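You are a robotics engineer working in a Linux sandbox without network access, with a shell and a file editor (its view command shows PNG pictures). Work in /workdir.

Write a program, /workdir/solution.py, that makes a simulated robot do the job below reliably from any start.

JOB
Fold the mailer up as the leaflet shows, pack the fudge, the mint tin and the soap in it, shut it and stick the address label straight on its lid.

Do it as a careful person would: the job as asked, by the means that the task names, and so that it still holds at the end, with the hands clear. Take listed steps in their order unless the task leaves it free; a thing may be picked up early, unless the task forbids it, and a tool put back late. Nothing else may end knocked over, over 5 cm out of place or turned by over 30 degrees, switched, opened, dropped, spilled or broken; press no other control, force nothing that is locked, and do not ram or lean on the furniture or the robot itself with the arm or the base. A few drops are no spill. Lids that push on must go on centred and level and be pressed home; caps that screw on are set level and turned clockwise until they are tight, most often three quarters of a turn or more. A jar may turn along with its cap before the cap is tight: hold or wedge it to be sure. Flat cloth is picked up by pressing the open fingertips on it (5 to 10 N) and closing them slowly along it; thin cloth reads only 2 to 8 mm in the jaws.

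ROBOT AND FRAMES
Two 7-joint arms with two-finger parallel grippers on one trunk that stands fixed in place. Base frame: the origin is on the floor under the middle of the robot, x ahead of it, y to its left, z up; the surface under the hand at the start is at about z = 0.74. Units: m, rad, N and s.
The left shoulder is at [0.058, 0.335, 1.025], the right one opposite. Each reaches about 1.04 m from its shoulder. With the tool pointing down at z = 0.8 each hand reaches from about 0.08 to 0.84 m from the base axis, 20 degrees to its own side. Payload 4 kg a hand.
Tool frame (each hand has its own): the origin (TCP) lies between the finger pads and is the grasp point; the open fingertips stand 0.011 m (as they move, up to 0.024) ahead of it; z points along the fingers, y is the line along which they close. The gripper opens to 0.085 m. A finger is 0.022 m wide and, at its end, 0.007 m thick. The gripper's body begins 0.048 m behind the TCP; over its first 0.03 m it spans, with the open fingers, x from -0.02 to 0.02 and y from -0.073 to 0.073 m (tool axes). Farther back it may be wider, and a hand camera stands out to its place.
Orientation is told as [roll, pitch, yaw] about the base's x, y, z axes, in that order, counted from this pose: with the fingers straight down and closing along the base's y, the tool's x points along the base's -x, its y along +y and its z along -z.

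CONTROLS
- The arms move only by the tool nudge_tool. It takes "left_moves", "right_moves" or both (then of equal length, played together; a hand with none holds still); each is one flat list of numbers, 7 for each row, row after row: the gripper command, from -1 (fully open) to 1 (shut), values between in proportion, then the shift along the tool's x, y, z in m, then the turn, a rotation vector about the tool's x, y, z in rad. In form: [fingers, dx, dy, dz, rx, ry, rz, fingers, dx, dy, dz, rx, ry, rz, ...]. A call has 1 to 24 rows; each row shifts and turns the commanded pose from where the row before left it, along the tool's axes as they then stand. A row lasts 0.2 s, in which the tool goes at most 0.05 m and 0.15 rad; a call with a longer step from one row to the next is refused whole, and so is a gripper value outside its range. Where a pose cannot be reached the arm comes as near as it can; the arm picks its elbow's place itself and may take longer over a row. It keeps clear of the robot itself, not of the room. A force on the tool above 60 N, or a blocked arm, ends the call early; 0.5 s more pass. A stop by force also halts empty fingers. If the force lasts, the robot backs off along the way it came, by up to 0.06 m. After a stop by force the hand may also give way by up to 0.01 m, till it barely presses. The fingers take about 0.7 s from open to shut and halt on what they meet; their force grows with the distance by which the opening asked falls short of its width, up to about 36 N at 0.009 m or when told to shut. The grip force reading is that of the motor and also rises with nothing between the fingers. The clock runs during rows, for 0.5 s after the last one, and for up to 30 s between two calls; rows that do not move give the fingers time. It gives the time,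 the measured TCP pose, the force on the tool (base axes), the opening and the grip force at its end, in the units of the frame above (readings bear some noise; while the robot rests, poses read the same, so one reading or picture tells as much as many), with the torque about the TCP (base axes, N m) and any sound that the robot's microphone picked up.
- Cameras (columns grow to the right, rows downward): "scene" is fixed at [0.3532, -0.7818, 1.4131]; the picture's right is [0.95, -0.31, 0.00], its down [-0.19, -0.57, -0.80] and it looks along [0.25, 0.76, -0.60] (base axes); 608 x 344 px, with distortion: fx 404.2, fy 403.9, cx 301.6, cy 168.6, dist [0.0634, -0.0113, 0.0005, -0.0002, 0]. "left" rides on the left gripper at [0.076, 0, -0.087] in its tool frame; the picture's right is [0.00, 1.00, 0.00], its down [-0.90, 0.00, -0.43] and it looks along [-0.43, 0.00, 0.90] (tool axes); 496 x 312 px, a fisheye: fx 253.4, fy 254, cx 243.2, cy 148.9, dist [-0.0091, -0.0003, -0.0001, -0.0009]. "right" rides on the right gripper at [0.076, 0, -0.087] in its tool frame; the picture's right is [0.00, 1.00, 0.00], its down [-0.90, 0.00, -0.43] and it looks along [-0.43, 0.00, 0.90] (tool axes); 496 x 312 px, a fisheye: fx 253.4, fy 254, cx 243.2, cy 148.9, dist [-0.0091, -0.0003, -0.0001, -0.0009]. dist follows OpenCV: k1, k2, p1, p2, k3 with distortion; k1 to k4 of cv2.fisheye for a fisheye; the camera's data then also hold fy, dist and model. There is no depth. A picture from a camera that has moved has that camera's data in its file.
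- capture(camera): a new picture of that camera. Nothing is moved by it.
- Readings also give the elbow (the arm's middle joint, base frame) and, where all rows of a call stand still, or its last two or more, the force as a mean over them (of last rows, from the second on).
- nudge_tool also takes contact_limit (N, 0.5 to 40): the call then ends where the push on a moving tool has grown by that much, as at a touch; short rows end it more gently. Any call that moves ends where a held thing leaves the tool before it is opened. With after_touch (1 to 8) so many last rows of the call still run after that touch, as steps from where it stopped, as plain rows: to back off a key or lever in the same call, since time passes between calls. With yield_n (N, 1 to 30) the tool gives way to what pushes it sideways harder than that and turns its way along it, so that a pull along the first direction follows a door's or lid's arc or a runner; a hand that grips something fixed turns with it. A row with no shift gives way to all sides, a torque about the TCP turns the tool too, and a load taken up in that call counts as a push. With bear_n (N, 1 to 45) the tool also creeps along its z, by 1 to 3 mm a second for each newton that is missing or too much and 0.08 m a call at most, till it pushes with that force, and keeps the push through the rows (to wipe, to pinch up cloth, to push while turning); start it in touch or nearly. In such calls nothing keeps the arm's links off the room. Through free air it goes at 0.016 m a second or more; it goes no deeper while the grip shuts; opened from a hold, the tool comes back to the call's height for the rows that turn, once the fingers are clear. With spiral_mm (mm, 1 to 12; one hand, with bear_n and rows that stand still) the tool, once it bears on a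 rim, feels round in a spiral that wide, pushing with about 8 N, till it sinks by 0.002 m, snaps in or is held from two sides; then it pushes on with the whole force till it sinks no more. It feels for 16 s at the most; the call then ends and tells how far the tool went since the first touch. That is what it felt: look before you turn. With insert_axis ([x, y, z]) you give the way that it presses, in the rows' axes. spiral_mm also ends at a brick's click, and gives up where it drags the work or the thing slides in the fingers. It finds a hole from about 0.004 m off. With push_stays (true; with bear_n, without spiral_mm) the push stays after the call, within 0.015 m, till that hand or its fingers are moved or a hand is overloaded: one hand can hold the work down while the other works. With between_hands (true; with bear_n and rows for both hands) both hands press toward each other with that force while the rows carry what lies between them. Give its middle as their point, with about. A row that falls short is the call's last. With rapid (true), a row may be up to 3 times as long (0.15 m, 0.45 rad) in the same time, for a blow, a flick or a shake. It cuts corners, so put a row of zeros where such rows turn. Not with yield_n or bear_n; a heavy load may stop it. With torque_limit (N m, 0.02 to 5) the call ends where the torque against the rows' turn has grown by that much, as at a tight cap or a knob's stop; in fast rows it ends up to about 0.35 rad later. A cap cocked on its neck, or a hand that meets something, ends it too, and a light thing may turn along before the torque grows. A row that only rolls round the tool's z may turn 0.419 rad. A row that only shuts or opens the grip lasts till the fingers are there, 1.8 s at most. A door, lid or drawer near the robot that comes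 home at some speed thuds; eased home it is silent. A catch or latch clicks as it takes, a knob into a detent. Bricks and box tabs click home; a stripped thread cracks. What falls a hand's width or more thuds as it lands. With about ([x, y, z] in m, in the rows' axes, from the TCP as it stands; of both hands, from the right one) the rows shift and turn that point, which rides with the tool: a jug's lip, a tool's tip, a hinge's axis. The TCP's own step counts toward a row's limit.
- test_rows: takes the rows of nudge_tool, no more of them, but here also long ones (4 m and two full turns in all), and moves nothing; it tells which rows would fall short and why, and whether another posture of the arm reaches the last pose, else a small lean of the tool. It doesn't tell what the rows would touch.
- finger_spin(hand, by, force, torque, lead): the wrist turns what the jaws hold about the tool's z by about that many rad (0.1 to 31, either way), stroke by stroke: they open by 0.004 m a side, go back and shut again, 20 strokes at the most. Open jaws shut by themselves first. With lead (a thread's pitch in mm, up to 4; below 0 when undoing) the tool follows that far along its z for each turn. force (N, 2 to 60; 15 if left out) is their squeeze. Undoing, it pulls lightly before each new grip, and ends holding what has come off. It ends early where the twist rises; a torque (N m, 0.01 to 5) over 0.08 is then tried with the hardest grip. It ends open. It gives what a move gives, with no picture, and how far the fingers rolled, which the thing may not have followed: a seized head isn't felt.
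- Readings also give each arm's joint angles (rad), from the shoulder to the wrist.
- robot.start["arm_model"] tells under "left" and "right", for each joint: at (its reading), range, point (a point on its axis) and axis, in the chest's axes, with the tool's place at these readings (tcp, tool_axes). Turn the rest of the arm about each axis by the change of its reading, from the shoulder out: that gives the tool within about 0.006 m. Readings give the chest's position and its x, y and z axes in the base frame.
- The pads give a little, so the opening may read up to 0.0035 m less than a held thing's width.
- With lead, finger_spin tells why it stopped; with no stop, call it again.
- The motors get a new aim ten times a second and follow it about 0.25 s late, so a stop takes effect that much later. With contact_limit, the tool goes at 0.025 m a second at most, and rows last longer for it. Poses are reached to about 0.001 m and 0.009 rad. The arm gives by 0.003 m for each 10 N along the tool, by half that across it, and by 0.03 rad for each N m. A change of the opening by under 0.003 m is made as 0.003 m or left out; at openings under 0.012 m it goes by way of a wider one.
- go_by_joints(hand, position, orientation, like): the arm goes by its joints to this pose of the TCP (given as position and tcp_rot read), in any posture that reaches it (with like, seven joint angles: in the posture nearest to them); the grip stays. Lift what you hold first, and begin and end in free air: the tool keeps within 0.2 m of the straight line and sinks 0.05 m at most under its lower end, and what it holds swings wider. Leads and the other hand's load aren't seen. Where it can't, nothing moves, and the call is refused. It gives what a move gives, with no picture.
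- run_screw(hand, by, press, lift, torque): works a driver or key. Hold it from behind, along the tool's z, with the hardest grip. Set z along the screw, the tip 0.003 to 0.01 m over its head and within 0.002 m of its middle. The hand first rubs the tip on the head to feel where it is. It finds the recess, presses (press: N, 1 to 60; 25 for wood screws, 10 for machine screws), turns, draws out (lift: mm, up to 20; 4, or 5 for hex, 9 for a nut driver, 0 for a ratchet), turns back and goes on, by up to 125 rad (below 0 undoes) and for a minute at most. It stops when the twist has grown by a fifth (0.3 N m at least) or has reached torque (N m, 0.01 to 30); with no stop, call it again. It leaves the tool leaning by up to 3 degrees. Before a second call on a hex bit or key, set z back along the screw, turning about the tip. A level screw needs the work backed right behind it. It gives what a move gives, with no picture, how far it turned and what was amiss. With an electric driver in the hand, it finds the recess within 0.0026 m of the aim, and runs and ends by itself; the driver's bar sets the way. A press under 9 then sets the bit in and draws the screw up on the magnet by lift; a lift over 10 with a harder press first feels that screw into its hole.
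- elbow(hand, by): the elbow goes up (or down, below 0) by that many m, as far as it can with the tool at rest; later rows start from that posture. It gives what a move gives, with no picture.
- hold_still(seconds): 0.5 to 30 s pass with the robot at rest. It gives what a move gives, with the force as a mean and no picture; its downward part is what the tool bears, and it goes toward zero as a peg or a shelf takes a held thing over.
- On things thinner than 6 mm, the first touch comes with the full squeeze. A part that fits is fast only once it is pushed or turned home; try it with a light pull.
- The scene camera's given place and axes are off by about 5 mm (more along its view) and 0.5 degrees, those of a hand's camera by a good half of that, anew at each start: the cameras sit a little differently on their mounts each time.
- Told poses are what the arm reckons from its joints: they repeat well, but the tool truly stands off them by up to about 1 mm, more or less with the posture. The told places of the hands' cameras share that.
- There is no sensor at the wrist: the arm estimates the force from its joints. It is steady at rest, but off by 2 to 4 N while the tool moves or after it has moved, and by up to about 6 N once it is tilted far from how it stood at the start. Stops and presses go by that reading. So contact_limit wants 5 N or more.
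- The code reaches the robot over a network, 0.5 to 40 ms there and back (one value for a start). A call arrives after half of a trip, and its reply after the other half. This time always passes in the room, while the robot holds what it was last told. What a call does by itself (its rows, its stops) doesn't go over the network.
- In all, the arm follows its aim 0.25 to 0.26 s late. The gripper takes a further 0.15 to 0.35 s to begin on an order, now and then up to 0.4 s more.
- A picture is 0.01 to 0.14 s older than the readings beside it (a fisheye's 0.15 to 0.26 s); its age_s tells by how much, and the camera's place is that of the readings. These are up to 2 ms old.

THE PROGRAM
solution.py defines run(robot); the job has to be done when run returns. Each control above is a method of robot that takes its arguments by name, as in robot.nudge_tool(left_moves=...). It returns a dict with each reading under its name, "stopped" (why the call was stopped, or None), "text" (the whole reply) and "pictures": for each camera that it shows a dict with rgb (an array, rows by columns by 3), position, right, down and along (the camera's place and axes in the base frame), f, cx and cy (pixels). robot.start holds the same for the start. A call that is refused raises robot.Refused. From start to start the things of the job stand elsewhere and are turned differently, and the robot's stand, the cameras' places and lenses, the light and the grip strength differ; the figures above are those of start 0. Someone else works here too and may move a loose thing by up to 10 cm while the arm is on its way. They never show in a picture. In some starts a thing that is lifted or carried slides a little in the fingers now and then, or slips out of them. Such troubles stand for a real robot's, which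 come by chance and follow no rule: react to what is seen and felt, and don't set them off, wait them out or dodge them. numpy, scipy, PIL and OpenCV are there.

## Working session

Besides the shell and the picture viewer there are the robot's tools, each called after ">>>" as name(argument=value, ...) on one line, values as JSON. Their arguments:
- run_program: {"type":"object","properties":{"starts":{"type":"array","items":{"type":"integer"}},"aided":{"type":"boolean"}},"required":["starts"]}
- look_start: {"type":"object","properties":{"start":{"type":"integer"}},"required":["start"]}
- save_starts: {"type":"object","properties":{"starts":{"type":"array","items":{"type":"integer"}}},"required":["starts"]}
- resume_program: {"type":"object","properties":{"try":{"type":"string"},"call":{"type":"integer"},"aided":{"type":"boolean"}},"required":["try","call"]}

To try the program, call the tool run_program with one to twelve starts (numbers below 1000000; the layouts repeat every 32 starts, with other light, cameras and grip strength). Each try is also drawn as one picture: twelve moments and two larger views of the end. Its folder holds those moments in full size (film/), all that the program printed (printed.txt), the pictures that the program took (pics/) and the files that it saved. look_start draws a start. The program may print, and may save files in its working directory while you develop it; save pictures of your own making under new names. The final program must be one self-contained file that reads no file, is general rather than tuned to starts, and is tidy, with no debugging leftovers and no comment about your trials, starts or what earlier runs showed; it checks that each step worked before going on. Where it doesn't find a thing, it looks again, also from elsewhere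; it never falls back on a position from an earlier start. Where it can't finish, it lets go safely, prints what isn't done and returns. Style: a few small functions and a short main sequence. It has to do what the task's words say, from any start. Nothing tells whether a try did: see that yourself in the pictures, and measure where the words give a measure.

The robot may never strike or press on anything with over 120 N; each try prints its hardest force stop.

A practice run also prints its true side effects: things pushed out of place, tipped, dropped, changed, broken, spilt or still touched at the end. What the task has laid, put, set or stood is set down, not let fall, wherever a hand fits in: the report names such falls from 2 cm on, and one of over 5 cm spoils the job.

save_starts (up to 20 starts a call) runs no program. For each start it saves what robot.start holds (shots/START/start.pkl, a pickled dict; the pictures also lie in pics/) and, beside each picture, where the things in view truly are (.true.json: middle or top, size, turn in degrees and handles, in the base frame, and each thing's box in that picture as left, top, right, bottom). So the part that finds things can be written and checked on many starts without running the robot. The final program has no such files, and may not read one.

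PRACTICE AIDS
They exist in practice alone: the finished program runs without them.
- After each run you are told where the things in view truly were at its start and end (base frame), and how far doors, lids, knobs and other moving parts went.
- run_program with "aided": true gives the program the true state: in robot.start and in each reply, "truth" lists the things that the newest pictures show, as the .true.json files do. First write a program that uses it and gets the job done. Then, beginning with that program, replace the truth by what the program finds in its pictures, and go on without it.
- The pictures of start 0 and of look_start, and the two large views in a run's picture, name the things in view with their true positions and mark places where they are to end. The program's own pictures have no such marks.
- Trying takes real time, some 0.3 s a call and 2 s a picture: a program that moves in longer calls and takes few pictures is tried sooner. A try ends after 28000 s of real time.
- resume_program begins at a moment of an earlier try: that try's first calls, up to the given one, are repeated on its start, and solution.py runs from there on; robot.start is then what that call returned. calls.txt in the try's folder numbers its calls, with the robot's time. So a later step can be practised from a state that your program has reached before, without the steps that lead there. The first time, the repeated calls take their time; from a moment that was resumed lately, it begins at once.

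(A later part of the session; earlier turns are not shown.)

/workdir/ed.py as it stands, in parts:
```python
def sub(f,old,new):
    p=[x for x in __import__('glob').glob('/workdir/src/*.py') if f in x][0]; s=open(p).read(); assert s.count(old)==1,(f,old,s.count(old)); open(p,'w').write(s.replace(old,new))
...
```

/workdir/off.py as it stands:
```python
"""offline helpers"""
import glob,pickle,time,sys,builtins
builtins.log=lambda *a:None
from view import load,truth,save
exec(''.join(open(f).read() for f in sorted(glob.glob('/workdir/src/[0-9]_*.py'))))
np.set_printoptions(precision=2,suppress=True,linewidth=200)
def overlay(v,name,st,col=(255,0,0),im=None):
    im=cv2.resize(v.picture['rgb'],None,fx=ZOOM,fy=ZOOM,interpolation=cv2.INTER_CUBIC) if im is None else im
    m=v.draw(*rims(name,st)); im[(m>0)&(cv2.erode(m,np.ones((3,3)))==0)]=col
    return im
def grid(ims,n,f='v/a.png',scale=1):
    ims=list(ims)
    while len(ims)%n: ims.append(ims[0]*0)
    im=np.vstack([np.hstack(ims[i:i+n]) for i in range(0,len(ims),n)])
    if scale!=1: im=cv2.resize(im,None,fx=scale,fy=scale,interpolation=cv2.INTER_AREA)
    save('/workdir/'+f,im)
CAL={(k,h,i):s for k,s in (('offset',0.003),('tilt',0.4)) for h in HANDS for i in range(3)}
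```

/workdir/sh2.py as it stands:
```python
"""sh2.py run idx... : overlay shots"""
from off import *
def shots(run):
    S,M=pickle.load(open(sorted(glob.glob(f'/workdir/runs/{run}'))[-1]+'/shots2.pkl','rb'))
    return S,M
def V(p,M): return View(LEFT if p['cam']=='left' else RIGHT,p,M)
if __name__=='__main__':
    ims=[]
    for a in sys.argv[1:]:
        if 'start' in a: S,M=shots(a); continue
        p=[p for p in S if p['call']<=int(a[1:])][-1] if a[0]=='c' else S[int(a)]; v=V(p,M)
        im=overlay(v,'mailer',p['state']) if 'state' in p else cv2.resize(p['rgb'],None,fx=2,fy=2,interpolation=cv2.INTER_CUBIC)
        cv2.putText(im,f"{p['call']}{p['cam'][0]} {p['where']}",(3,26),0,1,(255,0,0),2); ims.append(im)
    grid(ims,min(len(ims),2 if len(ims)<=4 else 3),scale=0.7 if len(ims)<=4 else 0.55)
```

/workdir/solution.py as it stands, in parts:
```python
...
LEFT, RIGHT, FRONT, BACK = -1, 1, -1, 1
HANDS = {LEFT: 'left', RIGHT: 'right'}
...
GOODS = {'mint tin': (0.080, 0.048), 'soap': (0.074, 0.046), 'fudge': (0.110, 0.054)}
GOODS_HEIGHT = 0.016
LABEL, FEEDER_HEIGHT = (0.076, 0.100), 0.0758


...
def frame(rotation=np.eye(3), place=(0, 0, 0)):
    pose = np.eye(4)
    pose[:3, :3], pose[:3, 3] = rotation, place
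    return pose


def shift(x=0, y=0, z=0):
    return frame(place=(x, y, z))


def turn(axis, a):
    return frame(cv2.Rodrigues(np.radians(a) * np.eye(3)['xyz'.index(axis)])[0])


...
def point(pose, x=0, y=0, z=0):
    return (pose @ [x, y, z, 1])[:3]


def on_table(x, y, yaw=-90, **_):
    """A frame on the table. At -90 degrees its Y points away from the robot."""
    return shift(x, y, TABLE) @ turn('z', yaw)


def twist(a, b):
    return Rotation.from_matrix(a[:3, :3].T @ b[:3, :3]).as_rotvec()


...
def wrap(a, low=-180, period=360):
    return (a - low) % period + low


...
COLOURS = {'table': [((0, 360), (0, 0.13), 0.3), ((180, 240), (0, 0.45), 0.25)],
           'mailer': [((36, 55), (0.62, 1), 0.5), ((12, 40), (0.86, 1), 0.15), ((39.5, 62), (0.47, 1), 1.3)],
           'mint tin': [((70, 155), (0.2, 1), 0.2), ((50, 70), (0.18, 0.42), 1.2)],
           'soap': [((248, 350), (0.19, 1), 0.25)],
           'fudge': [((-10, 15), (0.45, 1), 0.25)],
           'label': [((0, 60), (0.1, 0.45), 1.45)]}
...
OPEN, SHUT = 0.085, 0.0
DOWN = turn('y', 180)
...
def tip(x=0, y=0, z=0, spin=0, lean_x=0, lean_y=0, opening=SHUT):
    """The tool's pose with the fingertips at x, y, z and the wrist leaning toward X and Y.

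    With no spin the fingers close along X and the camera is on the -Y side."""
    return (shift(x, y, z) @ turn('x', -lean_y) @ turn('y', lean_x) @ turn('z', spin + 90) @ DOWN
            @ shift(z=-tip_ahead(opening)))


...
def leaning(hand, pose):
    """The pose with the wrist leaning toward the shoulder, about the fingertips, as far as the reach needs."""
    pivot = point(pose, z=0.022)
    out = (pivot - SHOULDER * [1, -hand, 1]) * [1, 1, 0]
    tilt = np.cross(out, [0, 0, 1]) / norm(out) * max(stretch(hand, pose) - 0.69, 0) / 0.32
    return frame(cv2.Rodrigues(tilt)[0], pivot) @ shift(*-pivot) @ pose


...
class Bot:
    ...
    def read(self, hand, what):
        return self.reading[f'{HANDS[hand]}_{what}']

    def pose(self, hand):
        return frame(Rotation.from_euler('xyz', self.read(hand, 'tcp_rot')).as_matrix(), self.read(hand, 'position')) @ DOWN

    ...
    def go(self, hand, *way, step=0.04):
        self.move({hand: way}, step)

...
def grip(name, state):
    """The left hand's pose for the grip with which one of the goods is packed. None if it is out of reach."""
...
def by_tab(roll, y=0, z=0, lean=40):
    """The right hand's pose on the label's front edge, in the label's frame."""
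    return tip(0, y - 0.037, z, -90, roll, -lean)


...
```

```bash
cd /workdir && cat src/6_pack.py src/7_shut.py src/8_label.py src/9_main.py; cat mk2
```

```text
# ---------------------------------------------------------------- packing

SLOTS = {'mint tin': shift(0, 0.007, CARD), 'soap': shift(0, 0.007, CARD + GOODS_HEIGHT),
         'fudge': shift(0, 0.004, CARD + 2 * GOODS_HEIGHT + 0.0047) @ turn('x', 10) @ turn('z', 90)}


def check_held(bot, name):
    """See that the left hand still holds the good."""
    top = bot.aim[LEFT] @ inv(GRIPS[name]) @ shift(z=GOODS_HEIGHT)
    view, = bot.views(LEFT)
    seen = view.sample(view.mask(name), np.array([point(top, 0.3 * y, y) for y in np.linspace(-0.03, 0.03, 30)]))
    log('   in hand', name, seen.mean(), point(top) * 1000, [(t['centre'], t['tilt']) for n, t in TR.items() if name in n])  # DEV
    if seen.mean() < 0.2 and bot.read(LEFT, 'grip_force') < 1:
        bot.taken = {}
        raise Slipped(f'the {name} is not in the hand')


def pack(bot, name):
    """Lay one of the goods on the stack in the mailer: the hand has no room to put them side by side."""
    make_room(bot, list(SLOTS)[list(SLOTS).index(name):])
    beside = bot.box @ shift(-0.27, -0.03, 0.019) @ turn('z', 90 * (name == 'fudge')) @ GRIPS[name]
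    with contextlib.suppress(Slipped):
        pick(bot, name, grip)
        bot.go(LEFT, beside, up(beside, 0.075), step=0.025)
        bot.look(hands=[RIGHT])
        check_held(bot, name)
        goal = SLOTS[name] @ GRIPS[name]
        over = [bot.box @ shift(0, -0.2 * z, z) @ goal for z in (0.1 - point(SLOTS[name])[2], 0.015)]
        bot.go(LEFT, *over, step=0.02)
        set_down(bot, bot.box @ goal, GOODS[name][1] + 0.007)
    bot.go(LEFT, back(bot.aim[LEFT], 0.12))
    seen = GRID[from_above(bot.views(LEFT), name, point(SLOTS[name])[2] + GOODS_HEIGHT)]
    bot.go(LEFT, up(beside, 0.13))
    inside = abs((seen - point(bot.box)[:2]) @ bot.box[:2, :2]) < [0.09, 0.06]
    log('   inside', inside.all(1).sum(), len(seen))  # DEV
    return inside.all(1).sum() > 60


def pack_goods(bot):
    for name in SLOTS:
        until(pack, bot, name, tries=5)


# ---------------------------------------------------------------- shutting the lid

LID, FLAP, WINGS = ('lid',), ('flap',), [('wing', side) for side in HANDS]
LID_HINGE, LID_TOP = shift(0, 0.059, 0.07025), 0.0715


def fold_flap(bot):
    """Pinch the flap from the left and roll it forward."""
    def at(a):
        return box @ LID_HINGE @ shift(z=0.1147) @ turn('x', a) @ tip(-0.05, 0, 0.026, 90, -68)

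    box, now = bot.box, bot.mailer.get(FLAP, 0)
    clear = box @ tip(-0.24, 0, 0.24, 90, -30)
    bot.go(LEFT, 0.04, clear, back(at(now), 0.08), back(at(now), 0.08), at(now))
    bot.go(LEFT, SHUT)
    bot.go(LEFT, *map(at, np.linspace(now, 105, 15)[1:]))
    bot.wait(SET)
    bot.go(LEFT, *map(at, range(96, 71, -8)))
    bot.go(LEFT, 0.04)
    bot.go(LEFT, back(at(72), 0.12), back(at(0), 0.12), clear)
    bot.mailer[FLAP] = 62
    bot.look(LID, FLAP, hands=[LEFT])
    return bot.mailer[FLAP] > 50


def fold_wing(bot, side):
    """Sweep one of the lid's wings forward and in."""
    def at(a):
        x, y = 0.087 + 0.045 * cos(a) + 0.009 * sin(a), 0.059 - 0.045 * sin(a) + 0.011 * cos(a)
        return box @ shift(side * x, y, 0.125) @ turn('z', -side * np.interp(a, [0, 150], [-5, 40])) @ tip(lean_x=side * 60)

    box = bot.box
    bot.go(side, SHUT, back(at(-30), 0.08))
    bot.go(side, at(-30), *map(at, range(-30, 171, 10)))
    bot.wait(SET)
    bot.go(side, *map(at, range(130, 69, -20)), back(at(70), 0.1))
    bot.mailer['wing', side] = 90
    bot.look(LID, ('wing', side), hands=[side])
    return bot.mailer['wing', side] > 80


def clamp_front(bot):
    """Hold the mailer by its front wall, with the left hand."""
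    pose = bot.box @ tip(-0.04, -0.059, 0.035, 90, -25)
    bot.go(LEFT, 0.03, back(pose, 0.12), back(pose, 0.06), back(pose, 0.06), pose)
    bot.go(LEFT, SHUT)
    bot.go(LEFT, up(pose, -0.004), step=0.005)


def shut_lid(bot):
    """Keep the flap tucked in between the open fingers while they swing the lid down, then press it home."""
    def on_flap(a):
        _, y, z = point(LID_HINGE @ shift(z=0.1147) @ turn('x', a), 0, CARD / 2, 0.04)
        return box @ tip(-0.015, y + gap / 2 + 0.0075 * (a < 90), z, 90, opening=gap)

    def astride(a):
        lid, slope = min(a, 45), min(a, 45) + 38
        r = (gap - CARD / 2 * (sin(slope) + 1 / cos(lid))) / (cos(slope) + sin(slope) * sin(lid) / cos(lid))
        _, y, z = point(turn('x', lid) @ shift(z=0.1147) @ turn('x', 128), 0, CARD / 2, r)
        return box @ LID_HINGE @ turn('x', a - lid) @ tip(-0.015, y + gap / 2, z, 90, opening=gap)

    def on_lid(a, opening=0.072):
        _, y, z = point(LID_HINGE @ turn('x', a), 0, CARD / 2, 0.058)
        return box @ tip(-0.015, y, z, 90, 0, np.interp(a, [70, 78], [-25, 0]), opening) @ shift(y=opening / 2)

    box, gap = bot.box, 0.045
    rim_top = box @ tip(0.1, -0.005, 0.07, 90, 30, opening=0.06)
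    bot.move({LEFT: [gap, up(bot.perch(LEFT), 0.03), up(on_flap(60), 0.04)],
              RIGHT: [0.06, box @ tip(0.24, -0.03, 0.2, 90, 10), back(rim_top, 0.055), up(rim_top, 0.01)]})
    bot.go(RIGHT, up(rim_top, -0.012), step=0.005)
    bot.go(LEFT, *map(on_flap, range(60, 101, 10)), astride(10))
    bot.go(LEFT, *map(astride, np.linspace(13, 70, 20)), step=0.01)
    for a, opening in np.linspace((70, gap), (78, 0.072), 7)[1:]:
        bot.go(LEFT, opening, on_lid(a, opening))
    bot.go(LEFT, *map(on_lid, range(80, 91, 2)), up(on_lid(90), -0.01), step=0.005)
    bot.wait(SET)
    bot.move({LEFT: [up(on_lid(90), 0.1)], RIGHT: [back(rim_top, 0.1), box @ tip(0.24, -0.03, 0.2, 90, 10)]})
    bot.mailer.update({LID: 90, FLAP: 90})
    bot.look(LID)
    return bot.mailer[LID] > 84


def shut_mailer(bot):
    clamp(bot, RIGHT)
    bot.look(LID, hands=[LEFT])
    until(fold_flap, bot)
    until(fold_wing, bot, LEFT)
    let_go(bot, RIGHT)
    bot.look(LID, FLAP, *WINGS)
    clamp_front(bot)
    bot.look(LID, hands=[RIGHT])
    until(fold_wing, bot, RIGHT)
    let_go(bot, LEFT)
    bot.look(LID, FLAP, *WINGS)
    mark('wings')  # DEV
    until(shut_lid, bot, tries=1)


# ---------------------------------------------------------------- labelling

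LABEL_PLACE = shift(0.02, 0.002, LID_TOP)
LABEL_VIEW = tip(-0.07, 0.02, 0.1, 250, -10)


def by_tab(roll, y=0, z=0, lean=40):
    """The right hand's pose on the label's front edge, in the label's frame."""
    return tip(0, y - 0.037, z, -90, roll, -lean)


def reach_label(bot):
    """Bring the open right hand just above the label's free edge. Returns the label's frame and the hand's roll."""
    for _ in range(4):
        state, views = locate(bot, 'label', RIGHT), []
        for yaw in (120, 210):
            bot.go(RIGHT, OPEN, leaning(RIGHT, on_table(state['x'], state['y'], yaw) @ tip(0, 0.06, FEEDER_HEIGHT + 0.1)))
            views += bot.views(RIGHT)
        state = best([track(views, 'label', dict(state, yaw=wrap(state['yaw'], -180, 180)))], 0.7)
        log('   label', state, TR.get('address label'))  # DEV
        if state:
            label = up(on_table(**state), FEEDER_HEIGHT)
            roll = max((0, 10, -10, 20, -20, 30), key=lambda roll: min(stretch(RIGHT, label @ by_tab(roll)), 0.285))
            above = label @ by_tab(roll, 0, 0.08)
            bot.go(RIGHT, 0.03, above, label @ by_tab(roll, -0.01, 0.03))
            if near(label_offset(bot, RIGHT, label), 0.008, 8):
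                return label, roll
            bot.go(RIGHT, above)
    raise Failed('the label is not seen')


def label_offset(bot, hand, place):
    """The frame of the label that this hand sees lying about this place, in that place's frame. None if there is none."""
    x, y, z = point(place)
    state = dict(x=x, y=y, z=z - TABLE - FEEDER_HEIGHT, yaw=np.degrees(np.arctan2(place[1, 0], place[0, 0])))
    state = track(bot.views(hand), 'label', state)
    log('   label off', state, point(place) * 1000, (inv(place) @ on_table(**state))[1, 0] * 57.3, [TR['address label'][k] for k in ('centre', 'yaw', 'tilt')] if TR else '')  # DEV
    return inv(place) @ up(on_table(**state), z - TABLE) if state['agreement'] > 0.35 else None


def near(offset, distance, angle):
    return offset is not None and norm(point(offset)) < distance and abs(offset[1, 0]) < sin(angle)


def peel_label(bot, label, roll):
    """Pinch the label's free edge and peel it off the feeder."""
    pose = label @ by_tab(roll)
    bot.go(RIGHT, back(pose, 0.015), back(pose, 0.015), pose, step=0.01)
    bot.go(RIGHT, 0.016)
    bot.go(RIGHT, SHUT, pose @ shift(y=0.008), pose @ shift(y=0.008), SHUT)
    bot.taken = {RIGHT: pose}
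    bot.go(RIGHT, *[label @ by_tab(roll, *p) for p in ((0.005, 0.015), (0.007, 0.03), (0.02, 0.06), (0.03, 0.11))], step=0.005)
    if near(label_offset(bot, RIGHT, label), 0.012, 10):
        raise Slipped('the label is still on the feeder')


def lay_label(bot, roll):
    """Set the hanging label's far edge on the lid and lower the rest, anew until it lies straight."""
    place = aim = bot.box @ LABEL_PLACE
    for last in (False, False, True):
        way = [aim @ by_tab(roll, 0.087 * (1 - cos(a)), 0.087 * sin(a), np.interp(a, [35, 65], [50, 40]))
               for a in (65, 50, 35, 20, 7)]
        bot.go(RIGHT, up(way[0], 0.04), step=0.025)
        bot.go(RIGHT, *way, step=0.01)
        bot.go(LEFT, OPEN, place @ LABEL_VIEW)
        offset = label_offset(bot, LEFT, place)
        if offset is not None:
            offset[1, 3] = max(offset[1, 3], 0)  # it can slide out of the fingers, but not into them
            if last or near(offset, 0.007, 3.5):
                return aim
            aim = place @ inv(place @ offset) @ aim
        bot.park(LEFT)
        bot.go(RIGHT, *way[::-1], up(way[0], 0.04), step=0.01)
    raise Slipped('the label is not in the hand')


def press_label(bot, y):
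    pose = bot.box @ LABEL_PLACE @ tip(0, y, 0, 180, 0, 5, 0.04)
    bot.go(LEFT, 0.04, up(bot.aim[LEFT], 0.03), up(pose, 0.02), up(pose, 0.005))
    bot.go(LEFT, up(pose, -0.012), step=0.004)


def stick_label(bot):
    """The label is pressed on before the fingers let go of it, since its glue holds on to them."""
    try:
        label, roll = reach_label(bot)
        peel_label(bot, label, roll)
        bot.look(hands=[LEFT])
        aim = lay_label(bot, roll)
    except Slipped:
        bot.taken = {}
        bot.go(RIGHT, up(bot.aim[RIGHT], 0.05))
        return False
    press_label(bot, 0.02)
    bot.taken = {}
    bot.go(RIGHT, 0.012, bot.aim[RIGHT] @ shift(y=0.006))
    bot.go(RIGHT, aim @ by_tab(roll, -0.03, 0.025, 50) @ shift(y=0.006), step=0.005)
    bot.go(RIGHT, aim @ by_tab(roll, -0.05, 0.08), bot.perch(RIGHT))
    for y in (-0.01, -0.038, 0.038):
        press_label(bot, y)
    bot.go(LEFT, up(bot.aim[LEFT], 0.05), OPEN, bot.box @ LABEL_PLACE @ LABEL_VIEW)
    if not near(label_offset(bot, LEFT, bot.box @ LABEL_PLACE), 0.012, 5):
        raise Failed('the label is not stuck on straight')
    return True


def label_mailer(bot):
    until(stick_label, bot)


# ---------------------------------------------------------------- the job

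def withdraw(bot):
    """Put back what a hand still carries, let go of the mailer and take the hands clear."""
    for hand in HANDS:
        with contextlib.suppress(Failed, bot.robot.Refused):
            if hand in bot.taken:
                pose = bot.taken.pop(hand)
                bot.go(hand, up(bot.aim[hand], 0.08), up(pose, 0.1), pose, step=0.02)
                bot.go(hand, bot.opening[hand] + 0.025)
            if point(bot.aim[hand])[2] < TABLE + 0.23:
                let_go(bot, hand)
                bot.go(hand, shift(y=-hand * 0.1) @ bot.aim[hand])
            bot.go(hand, overview(hand))


def run(robot):
    bot = Bot(robot)
    steps = [lay_out, fold_tray, pack_goods, shut_mailer, label_mailer]
    steps = globals().get('STEPS', lambda: steps)()  # DEV
    try:
        while steps:
            steps[0](bot)
            mark(steps[0].__name__)  # DEV
            del steps[0]
    except (Failed, robot.Refused) as why:
        log('FAILED', *[f'{f.name}:{f.lineno}' for f in traceback.extract_tb(sys.exc_info()[2])], why)  # DEV
        print(f'Stopped: {why}. Not done:', ', '.join(step.__name__.replace('_', ' ') for step in steps))
    withdraw(bot)
#!/usr/bin/env python3
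"""mk2 [final] [resume=TRY:CALL] [extra.py ...]"""
import sys,glob
s=''.join(open(f).read() for f in sorted(glob.glob('/workdir/src/[0-9]_*.py')))
if 'final' in sys.argv: s=''.join(l for l in s.splitlines(True) if not l.rstrip().endswith('# DEV')).rstrip()+'\n'
else:
    R=[]
    for a in sys.argv[1:]:
        if a.startswith('resume='): t,c=a[7:].split(':'); R.append(open(f'/workdir/runs/{t}/state{c}.pkl','rb').read())
        else: s+=open(a).read()
    s+=f'\nRESUME = {R!r}\n'+open('/workdir/hook.py').read()
open('/workdir/solution.py','w').write(s); compile(s,'solution.py','exec'); print(s.count('\n'),'lines')
```

```bash
cd /workdir && cat ed.py && cat hook.py && cat t20.py
```

```text
def sub(f,old,new):
    p=[x for x in __import__('glob').glob('/workdir/src/*.py') if f in x][0]; s=open(p).read(); assert s.count(old)==1,(f,old,s.count(old)); open(p,'w').write(s.replace(old,new))
def between(f,a,b,new):
    p=[x for x in __import__('glob').glob('/workdir/src/*.py') if f in x][0]; s=open(p).read(); i=s.index(a); j=s.index(b,i) if b else len(s); open(p,'w').write(s[:i]+new+s[j:])

# ======================================================== DEV
import sys, time, pickle, traceback
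np.set_printoptions(precision=1, suppress=True, linewidth=200)
LOG = open('log.txt', 'w'); MOV = open('moves.txt', 'w'); SHOTS = []; TR = {}; SEEN = {}; CALLS = [0]
def short(v):
    if isinstance(v, dict): return '{' + ' '.join(f'{k}:{short(x)}' for k, x in v.items()) + '}'
    return f'{v:.4g}' if isinstance(v, float) else str(v)
def log(*a):
    for f in (LOG, MOV): print(*map(short, a), file=f, flush=True)
KEY = {'front wall': ('wall', -1), 'back wall': ('wall', 1), 'lid': ('lid',), 'tuck flap': ('flap',)}
for _s, _n in HANDS.items():
    KEY.update({f'{_n} front ear': ('ear', _s, -1), f'{_n} back ear': ('ear', _s, 1), f'{_n} outer wall': ('outer', _s), f'{_n} wall top': ('top', _s), f'{_n} inner wall': ('inner', _s), f'{_n} lid wing': ('wing', _s)})
def nm(k): return {('wall', -1): 'F', ('wall', 1): 'B', ('lid',): 'Lid', ('flap',): 'T'}.get(k) or 'L R'[k[1] + 1] + ('f b'[k[2] + 1] if len(k) > 2 else '') + k[0][0]
class Spy:
    def __init__(s, robot): s.r = robot; s.start = robot.start; s.Refused = robot.Refused; s.told = {}; s.t = 0
    def __getattr__(s, name):
        def call(**k):
            r = getattr(s.r, name)(**k); CALLS[0] += 1; s.t = r.get('time_s', s.t)
            T = {t['name']: t for t in r.get('truth', [])}; TR.update(T)
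            if name != 'capture': SEEN.clear()
            SEEN.update(T)
            f = sys._getframe(1); w = []
            while f and len(w) < 2:
                if f.f_code.co_name not in ('play', 'move', 'go', 'wait', 'views', '<lambda>', 'look2'): w.append(f'{f.f_code.co_name}:{f.f_lineno}')
                f = f.f_back
            if name == 'capture':
                SHOTS.append(dict(r['pictures'][k['camera']], truth=r.get('truth'), cam=k['camera'], t=s.t, call=CALLS[0], where=w[0])); return r
            o = f"{CALLS[0]} {'<'.join(w)} t{s.t:.0f}"
            for h, n in HANDS.items():
                if n + '_moves' in k or k.get('hand') == n:
                    o += f" {n[0]}:e" + ','.join(f'{v:.0f}' for v in (r[n + '_position'] - point(BOT.aim[h])) * 1000) + ' F' + ','.join(f'{v:.0f}' for v in r[n + '_ft_force']) + f" w{r[n + '_opening'] * 1000:.0f} g{r[n + '_grip_force']:.0f}"
                    o += ' J' + ','.join(f'{v:.1f}' for v in r[n + '_joint angles'])
            if 'mailer' in T:
                m = T['mailer']; v = (*m['centre'][:2], m['yaw'], m['tilt'])
                if v != s.told.get('m'): o += f' | {v}'; s.told['m'] = v
            for n, t in T.items():
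                if 'now' in t and abs(t['now'] - s.told.get(n, 0)) > (0.05 if 'roll_in' in w[0] else 0.9): o += f" {nm(KEY[n[7:]])}={t['now']:.{int('roll_in' in w[0])}f}"; s.told[n] = t['now']
            print(o, file=MOV, flush=True)
            for l in r['text'].split('\n'):
                if not l.startswith(('time_s', 'left_', 'right_', 'chest', 'left joints allow', 'right joints allow')): log(f'   >> {CALLS[0]}', w[0], l[:200])
            return r
        return call
_look = Bot.look
def look2(s, *creases, **k):
    try: return _look(s, *creases, **k)
    finally:
        m = s.mailer; o = f"  look {CALLS[0]} t{s.robot.t:.0f} ({m['x'] * 1000:.0f},{m['y'] * 1000:.0f},{wrap(m['yaw']):.1f}) q{m['agreement']:.2f}"
        if 'mailer' in SEEN: t = SEEN['mailer']; o += f" err {(m['x'] - t['centre'][0]) * 1000:.1f},{(m['y'] - t['centre'][1]) * 1000:.1f},{wrap(m['yaw'] - t['yaw']):.1f}"
        true = {KEY[n[7:]]: t['now'] for n, t in SEEN.items() if 'now' in t}
        log(o, *[f"{nm(c)}={m.get(c, 0):.0f}" + (f'/{true[c]:.0f}' if c in true else '') for c in creases])
        for p in SHOTS[-len(k.get('hands', HANDS)):]: p.update(state=dict(m), creases=creases)
Bot.look = look2
_init = Bot.__init__
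def init2(s, robot):
    global BOT
    BOT = s; _init(s, Spy(robot))
    if RESUME: s.__dict__.update(min(map(pickle.loads, RESUME), key=lambda d: sum(norm(d['aim'][h] - s.aim[h]) * 0.05 + norm(point(d['aim'][h] - s.aim[h])) for h in HANDS))); CALLS[0] = s.calls
Bot.__init__ = init2
def mark(name):
    BOT.calls = CALLS[0]; log(f'== {name} call {CALLS[0]} t{BOT.robot.t:.0f}')
    pickle.dump({k: v for k, v in BOT.__dict__.items() if k not in ('robot', 'reading')}, open(f'state{CALLS[0]}.pkl', 'wb'))
_run = run
def run(robot):
    t0 = time.time()
    try: _run(robot)
    except Exception: log('EXC', *[f'{f.name}:{f.lineno}' for f in traceback.extract_tb(sys.exc_info()[2])], repr(sys.exc_info()[1]))
    finally: mark('end'); pickle.dump((SHOTS, BOT.mounts), open('shots2.pkl', 'wb')); log('real', time.time() - t0)
from sh2 import *
import off, multiprocessing
G0=dict(GOODS); SH=(0,.001,.002,.003)
def one(run):
    S,M=shots(run); out=[]
    for i,p in enumerate(S):
        if not(p['where'].startswith('pick') and S[i-1]['where'].startswith('pick')) or not p['truth']: continue
        T={t['name']:t for t in p['truth']}; names=[n for n in GOODS if n in T]
        n=min(names,key=lambda n:norm(np.subtract(T[n]['centre'],np.array(p['position'])+0.15*np.array(p['along'])))); t=T[n]; v=V(p,M); row=[]
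        if sum(o[0]==n for o in out)>2: continue
        for s in SH:
            GOODS[n]=tuple(np.subtract(G0[n],s)); r=track([v],n,dict(x=t['centre'][0]+.001,y=t['centre'][1]-.001,yaw=t['yaw']))
            row.append((r['agreement'],1000*norm([r['x']-t['centre'][0],r['y']-t['centre'][1]])))
        out.append((n,row))
    return out
if __name__=='__main__':
    cv2.setNumThreads(1)
    R=sum(multiprocessing.Pool(2).map(one,[f.split('/')[1] for f in sorted(glob.glob('runs/0[6-8]*/shots2.pkl'))]),[])
    for n in GOODS:
        a=np.array([r for m,r in R if m==n]); print(n,len(a),'min',a[...,0].min(0),'mean',a[...,0].mean(0),'err',a[...,1].mean(0),a[...,1].max(0))
```

```bash
cd /workdir && grep -n "GOODS\[name\], GOODS_HEIGHT" src/1_geo.py; grep -n "0.0017" src/*.py; ls runs | tail -5; df -h . | tail -1
```

```text
106:        size, z, thick = (LABEL, FEEDER_HEIGHT, 0) if name == 'label' else (GOODS[name], GOODS_HEIGHT / 2, GOODS_HEIGHT)
079_start147
079_start150
079_start152
080_start147
081_start139
/dev/vda        252G  2.5G   79G   4% /
```

```bash
cd /workdir && python3 - <<'E'
from ed import *
sub('1_',"""        size, z, thick = (LABEL, FEEDER_HEIGHT, 0) if name == 'label' else (GOODS[name], GOODS_HEIGHT / 2, GOODS_HEIGHT)
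""","""        size = LABEL if name == 'label' else np.subtract(GOODS[name], ROUNDING)
        z, thick = (FEEDER_HEIGHT, 0) if name == 'label' else (GOODS_HEIGHT / 2, GOODS_HEIGHT)
""")
sub('1_',"GOODS_HEIGHT = 0.016\n","GOODS_HEIGHT = 0.016\nROUNDING = 0.0017  # by how much their rounded edges make the goods look smaller\n")
E
./mk2 final && awk 'length>120{print FILENAME": "FNR": "length}' solution.py; python3 - <<'E'
import ast,builtins,symtable
s=open('/workdir/solution.py').read()
top=symtable.symtable(s,'s','exec')
G={x.get_name() for x in top.get_symbols() if x.is_assigned() or x.is_imported() or x.is_namespace()}
used=set()
def walk(t):
    for x in t.get_symbols():
        if x.is_referenced() and (x.is_global() or t is top): used.add(x.get_name())
        if t is not top and t.get_type()=='function' and x.is_local() and not x.is_referenced() and not x.is_free(): 
            if not any(x.get_name() in c.get_frees() for c in t.get_children() if c.get_type()=='function'): print('unused local',t.get_name(),x.get_name())
    for c in t.get_children(): walk(c)
walk(top)
print('undefined',used-G-set(dir(builtins))); print('unused',G-used)
E
```

```text
1175 lines
solution.py: 178: 126
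solution.py: 342: 122
solution.py: 385: 124
solution.py: 407: 122
solution.py: 565: 121
solution.py: 612: 125
solution.py: 757: 124
solution.py: 974: 124
solution.py: 1058: 122
solution.py: 1073: 122
solution.py: 1091: 127
unused local on_table _
unused local plates ear
unused local rim edge
unused local rims place
unused local blobs _
unused local blobs labels
unused local mask self
unused local pixels mounts
unused local genexpr .0
unused local fit points
unused local fit ends
unused local misses points
unused local from_above name
unused local from_above cells
unused local genexpr .0
unused local genexpr .0
unused local genexpr .0
unused local rows opening
unused local play numbers
unused local genexpr .0
unused local move step
unused local move done
unused local look height
unused local calibrate _
unused local calibrate middle
unused local calibrate tour
unused local calibrate stop
unused local genexpr .0
unused local genexpr .0
unused local genexpr .0
unused local rake _
unused local genexpr .0
unused local pick _
unused local make_room _
unused local make_room views
unused local slide _
unused local slide across
unused local slide tips
unused local slide count
unused local at _
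unused local genexpr .0
unused local at _
unused local genexpr .0
unused local genexpr _
unused local check_held top
unused local on_flap _
unused local astride _
unused local on_lid _
unused local reach_label _
unused local lay_label roll
unused local genexpr .0
undefined set()
unused {'run'}
```

```bash
cd /workdir && awk 'length>120{print FNR": "$0}' solution.py
```

```text
178:         return np.any([(wrap(self.hue, hue[0]) <= hue[1]) & (sat[0] <= self.sat) & (self.sat <= sat[1]) & (self.light > light)
342:     count = int(np.ceil(max(1, norm(point(goal) - point(start)) / step, norm(twist(start, goal)) / min(0.145, 8 * step))))
385:         return frame(Rotation.from_euler('xyz', self.read(hand, 'tcp_rot')).as_matrix(), self.read(hand, 'position')) @ DOWN
407:         self.aim.update({hand: self.pose(hand) for hand in rows if stopped or f'{HANDS[hand]} hand out of reach' in text})
565:     """Shut the fingers on a good. They feel their way to the fudge's carton, which jaws that are held up would crush."""
612:         x, y = min(free, key=lambda p: (grip(name, dict(state, x=p[0], y=p[1])) is None, norm(p - [state['x'], state['y']])))
757:         return box @ shift(x, y, np.interp(a, [0, 90], [0.012, 0.02])) @ heading @ tip(0, 0, 0, spin, side * (47 + 5 * end))
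974:         return box @ shift(side * x, y, 0.125) @ turn('z', -side * np.interp(a, [0, 150], [-5, 40])) @ tip(lean_x=side * 60)
1058:             bot.go(RIGHT, OPEN, leaning(RIGHT, on_table(state['x'], state['y'], yaw) @ tip(0, 0.06, FEEDER_HEIGHT + 0.1)))
1073:     """The frame of the label that this hand sees lying about this place, in that place's frame. None if there is none."""
1091:     bot.go(RIGHT, *[label @ by_tab(roll, *p) for p in ((0.005, 0.015), (0.007, 0.03), (0.02, 0.06), (0.03, 0.11))], step=0.005)
```

```bash
cd /workdir && python3 - <<'E'
from ed import *
sub('2_',"""        return np.any([(wrap(self.hue, hue[0]) <= hue[1]) & (sat[0] <= self.sat) & (self.sat <= sat[1]) & (self.light > light)
                       for hue, sat, light in COLOURS[name]], 0)
""","""        return np.any([(wrap(self.hue, hue[0]) <= hue[1]) & (sat[0] <= self.sat) & (self.sat <= sat[1])
                       & (self.light > light) for hue, sat, light in COLOURS[name]], 0)
""")
sub('3_',"""    count = int(np.ceil(max(1, norm(point(goal) - point(start)) / step, norm(twist(start, goal)) / min(0.145, 8 * step))))
""","""    length, angle = norm(point(goal) - point(start)), norm(twist(start, goal))
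    count = int(np.ceil(max(1, length / step, angle / min(0.145, 8 * step))))
""")
sub('3_',"""        return frame(Rotation.from_euler('xyz', self.read(hand, 'tcp_rot')).as_matrix(), self.read(hand, 'position')) @ DOWN
""","""        rotation = Rotation.from_euler('xyz', self.read(hand, 'tcp_rot')).as_matrix()
        return frame(rotation, self.read(hand, 'position')) @ DOWN
""")
sub('3_',"""        self.aim.update({hand: self.pose(hand) for hand in rows if stopped or f'{HANDS[hand]} hand out of reach' in text})
""","""        for hand in rows:
            if stopped or f'{HANDS[hand]} hand out of reach' in text:
                self.aim[hand] = self.pose(hand)
""")
sub('4_','''"""Shut the fingers on a good. They feel their way to the fudge's carton, which jaws that are held up would crush."""''','''"""Shut the fingers on a good. They feel their way to the fudge's carton, which a full squeeze would crush."""''')
sub('4_',"""        x, y = min(free, key=lambda p: (grip(name, dict(state, x=p[0], y=p[1])) is None, norm(p - [state['x'], state['y']])))
        there = shift(x - state['x'], y - state['y']) @ bot.taken[LEFT]
""","""        here = np.array([state['x'], state['y']])
        spot = min(free, key=lambda p: (grip(name, dict(state, x=p[0], y=p[1])) is None, norm(p - here)))
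        there = shift(*spot - here) @ bot.taken[LEFT]
""")
sub('5_',"""        return box @ shift(x, y, np.interp(a, [0, 90], [0.012, 0.02])) @ heading @ tip(0, 0, 0, spin, side * (47 + 5 * end))
""","""        z = np.interp(a, [0, 90], [0.012, 0.02])
        return box @ shift(x, y, z) @ heading @ tip(0, 0, 0, spin, side * (47 + 5 * end))
""")
sub('7_',"""        return box @ shift(side * x, y, 0.125) @ turn('z', -side * np.interp(a, [0, 150], [-5, 40])) @ tip(lean_x=side * 60)
""","""        heading = turn('z', -side * np.interp(a, [0, 150], [-5, 40]))
        return box @ shift(side * x, y, 0.125) @ heading @ tip(lean_x=side * 60)
""")
sub('8_',"""            bot.go(RIGHT, OPEN, leaning(RIGHT, on_table(state['x'], state['y'], yaw) @ tip(0, 0.06, FEEDER_HEIGHT + 0.1)))
""","""            outlook = on_table(state['x'], state['y'], yaw) @ tip(0, 0.06, FEEDER_HEIGHT + 0.1)
            bot.go(RIGHT, OPEN, leaning(RIGHT, outlook))
""")
sub('8_','''"""The frame of the label that this hand sees lying about this place, in that place's frame. None if there is none."""''','''"""How far off this place the hand sees the label lying, as a frame. None if it sees no label there."""''')
sub('8_',"""    bot.go(RIGHT, *[label @ by_tab(roll, *p) for p in ((0.005, 0.015), (0.007, 0.03), (0.02, 0.06), (0.03, 0.11))], step=0.005)
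""","""    way = [label @ by_tab(roll, y, z) for y, z in ((0.005, 0.015), (0.007, 0.03), (0.02, 0.06), (0.03, 0.11))]
    bot.go(RIGHT, *way, step=0.005)
""")
E
./mk2 final && awk 'length>120{print FNR": "$0}' solution.py; grep -n "log(\|mark(\|TR\b\|DEV" solution.py; rm -rf src_082; cp -r src src_082
```

```text
1184 lines
```

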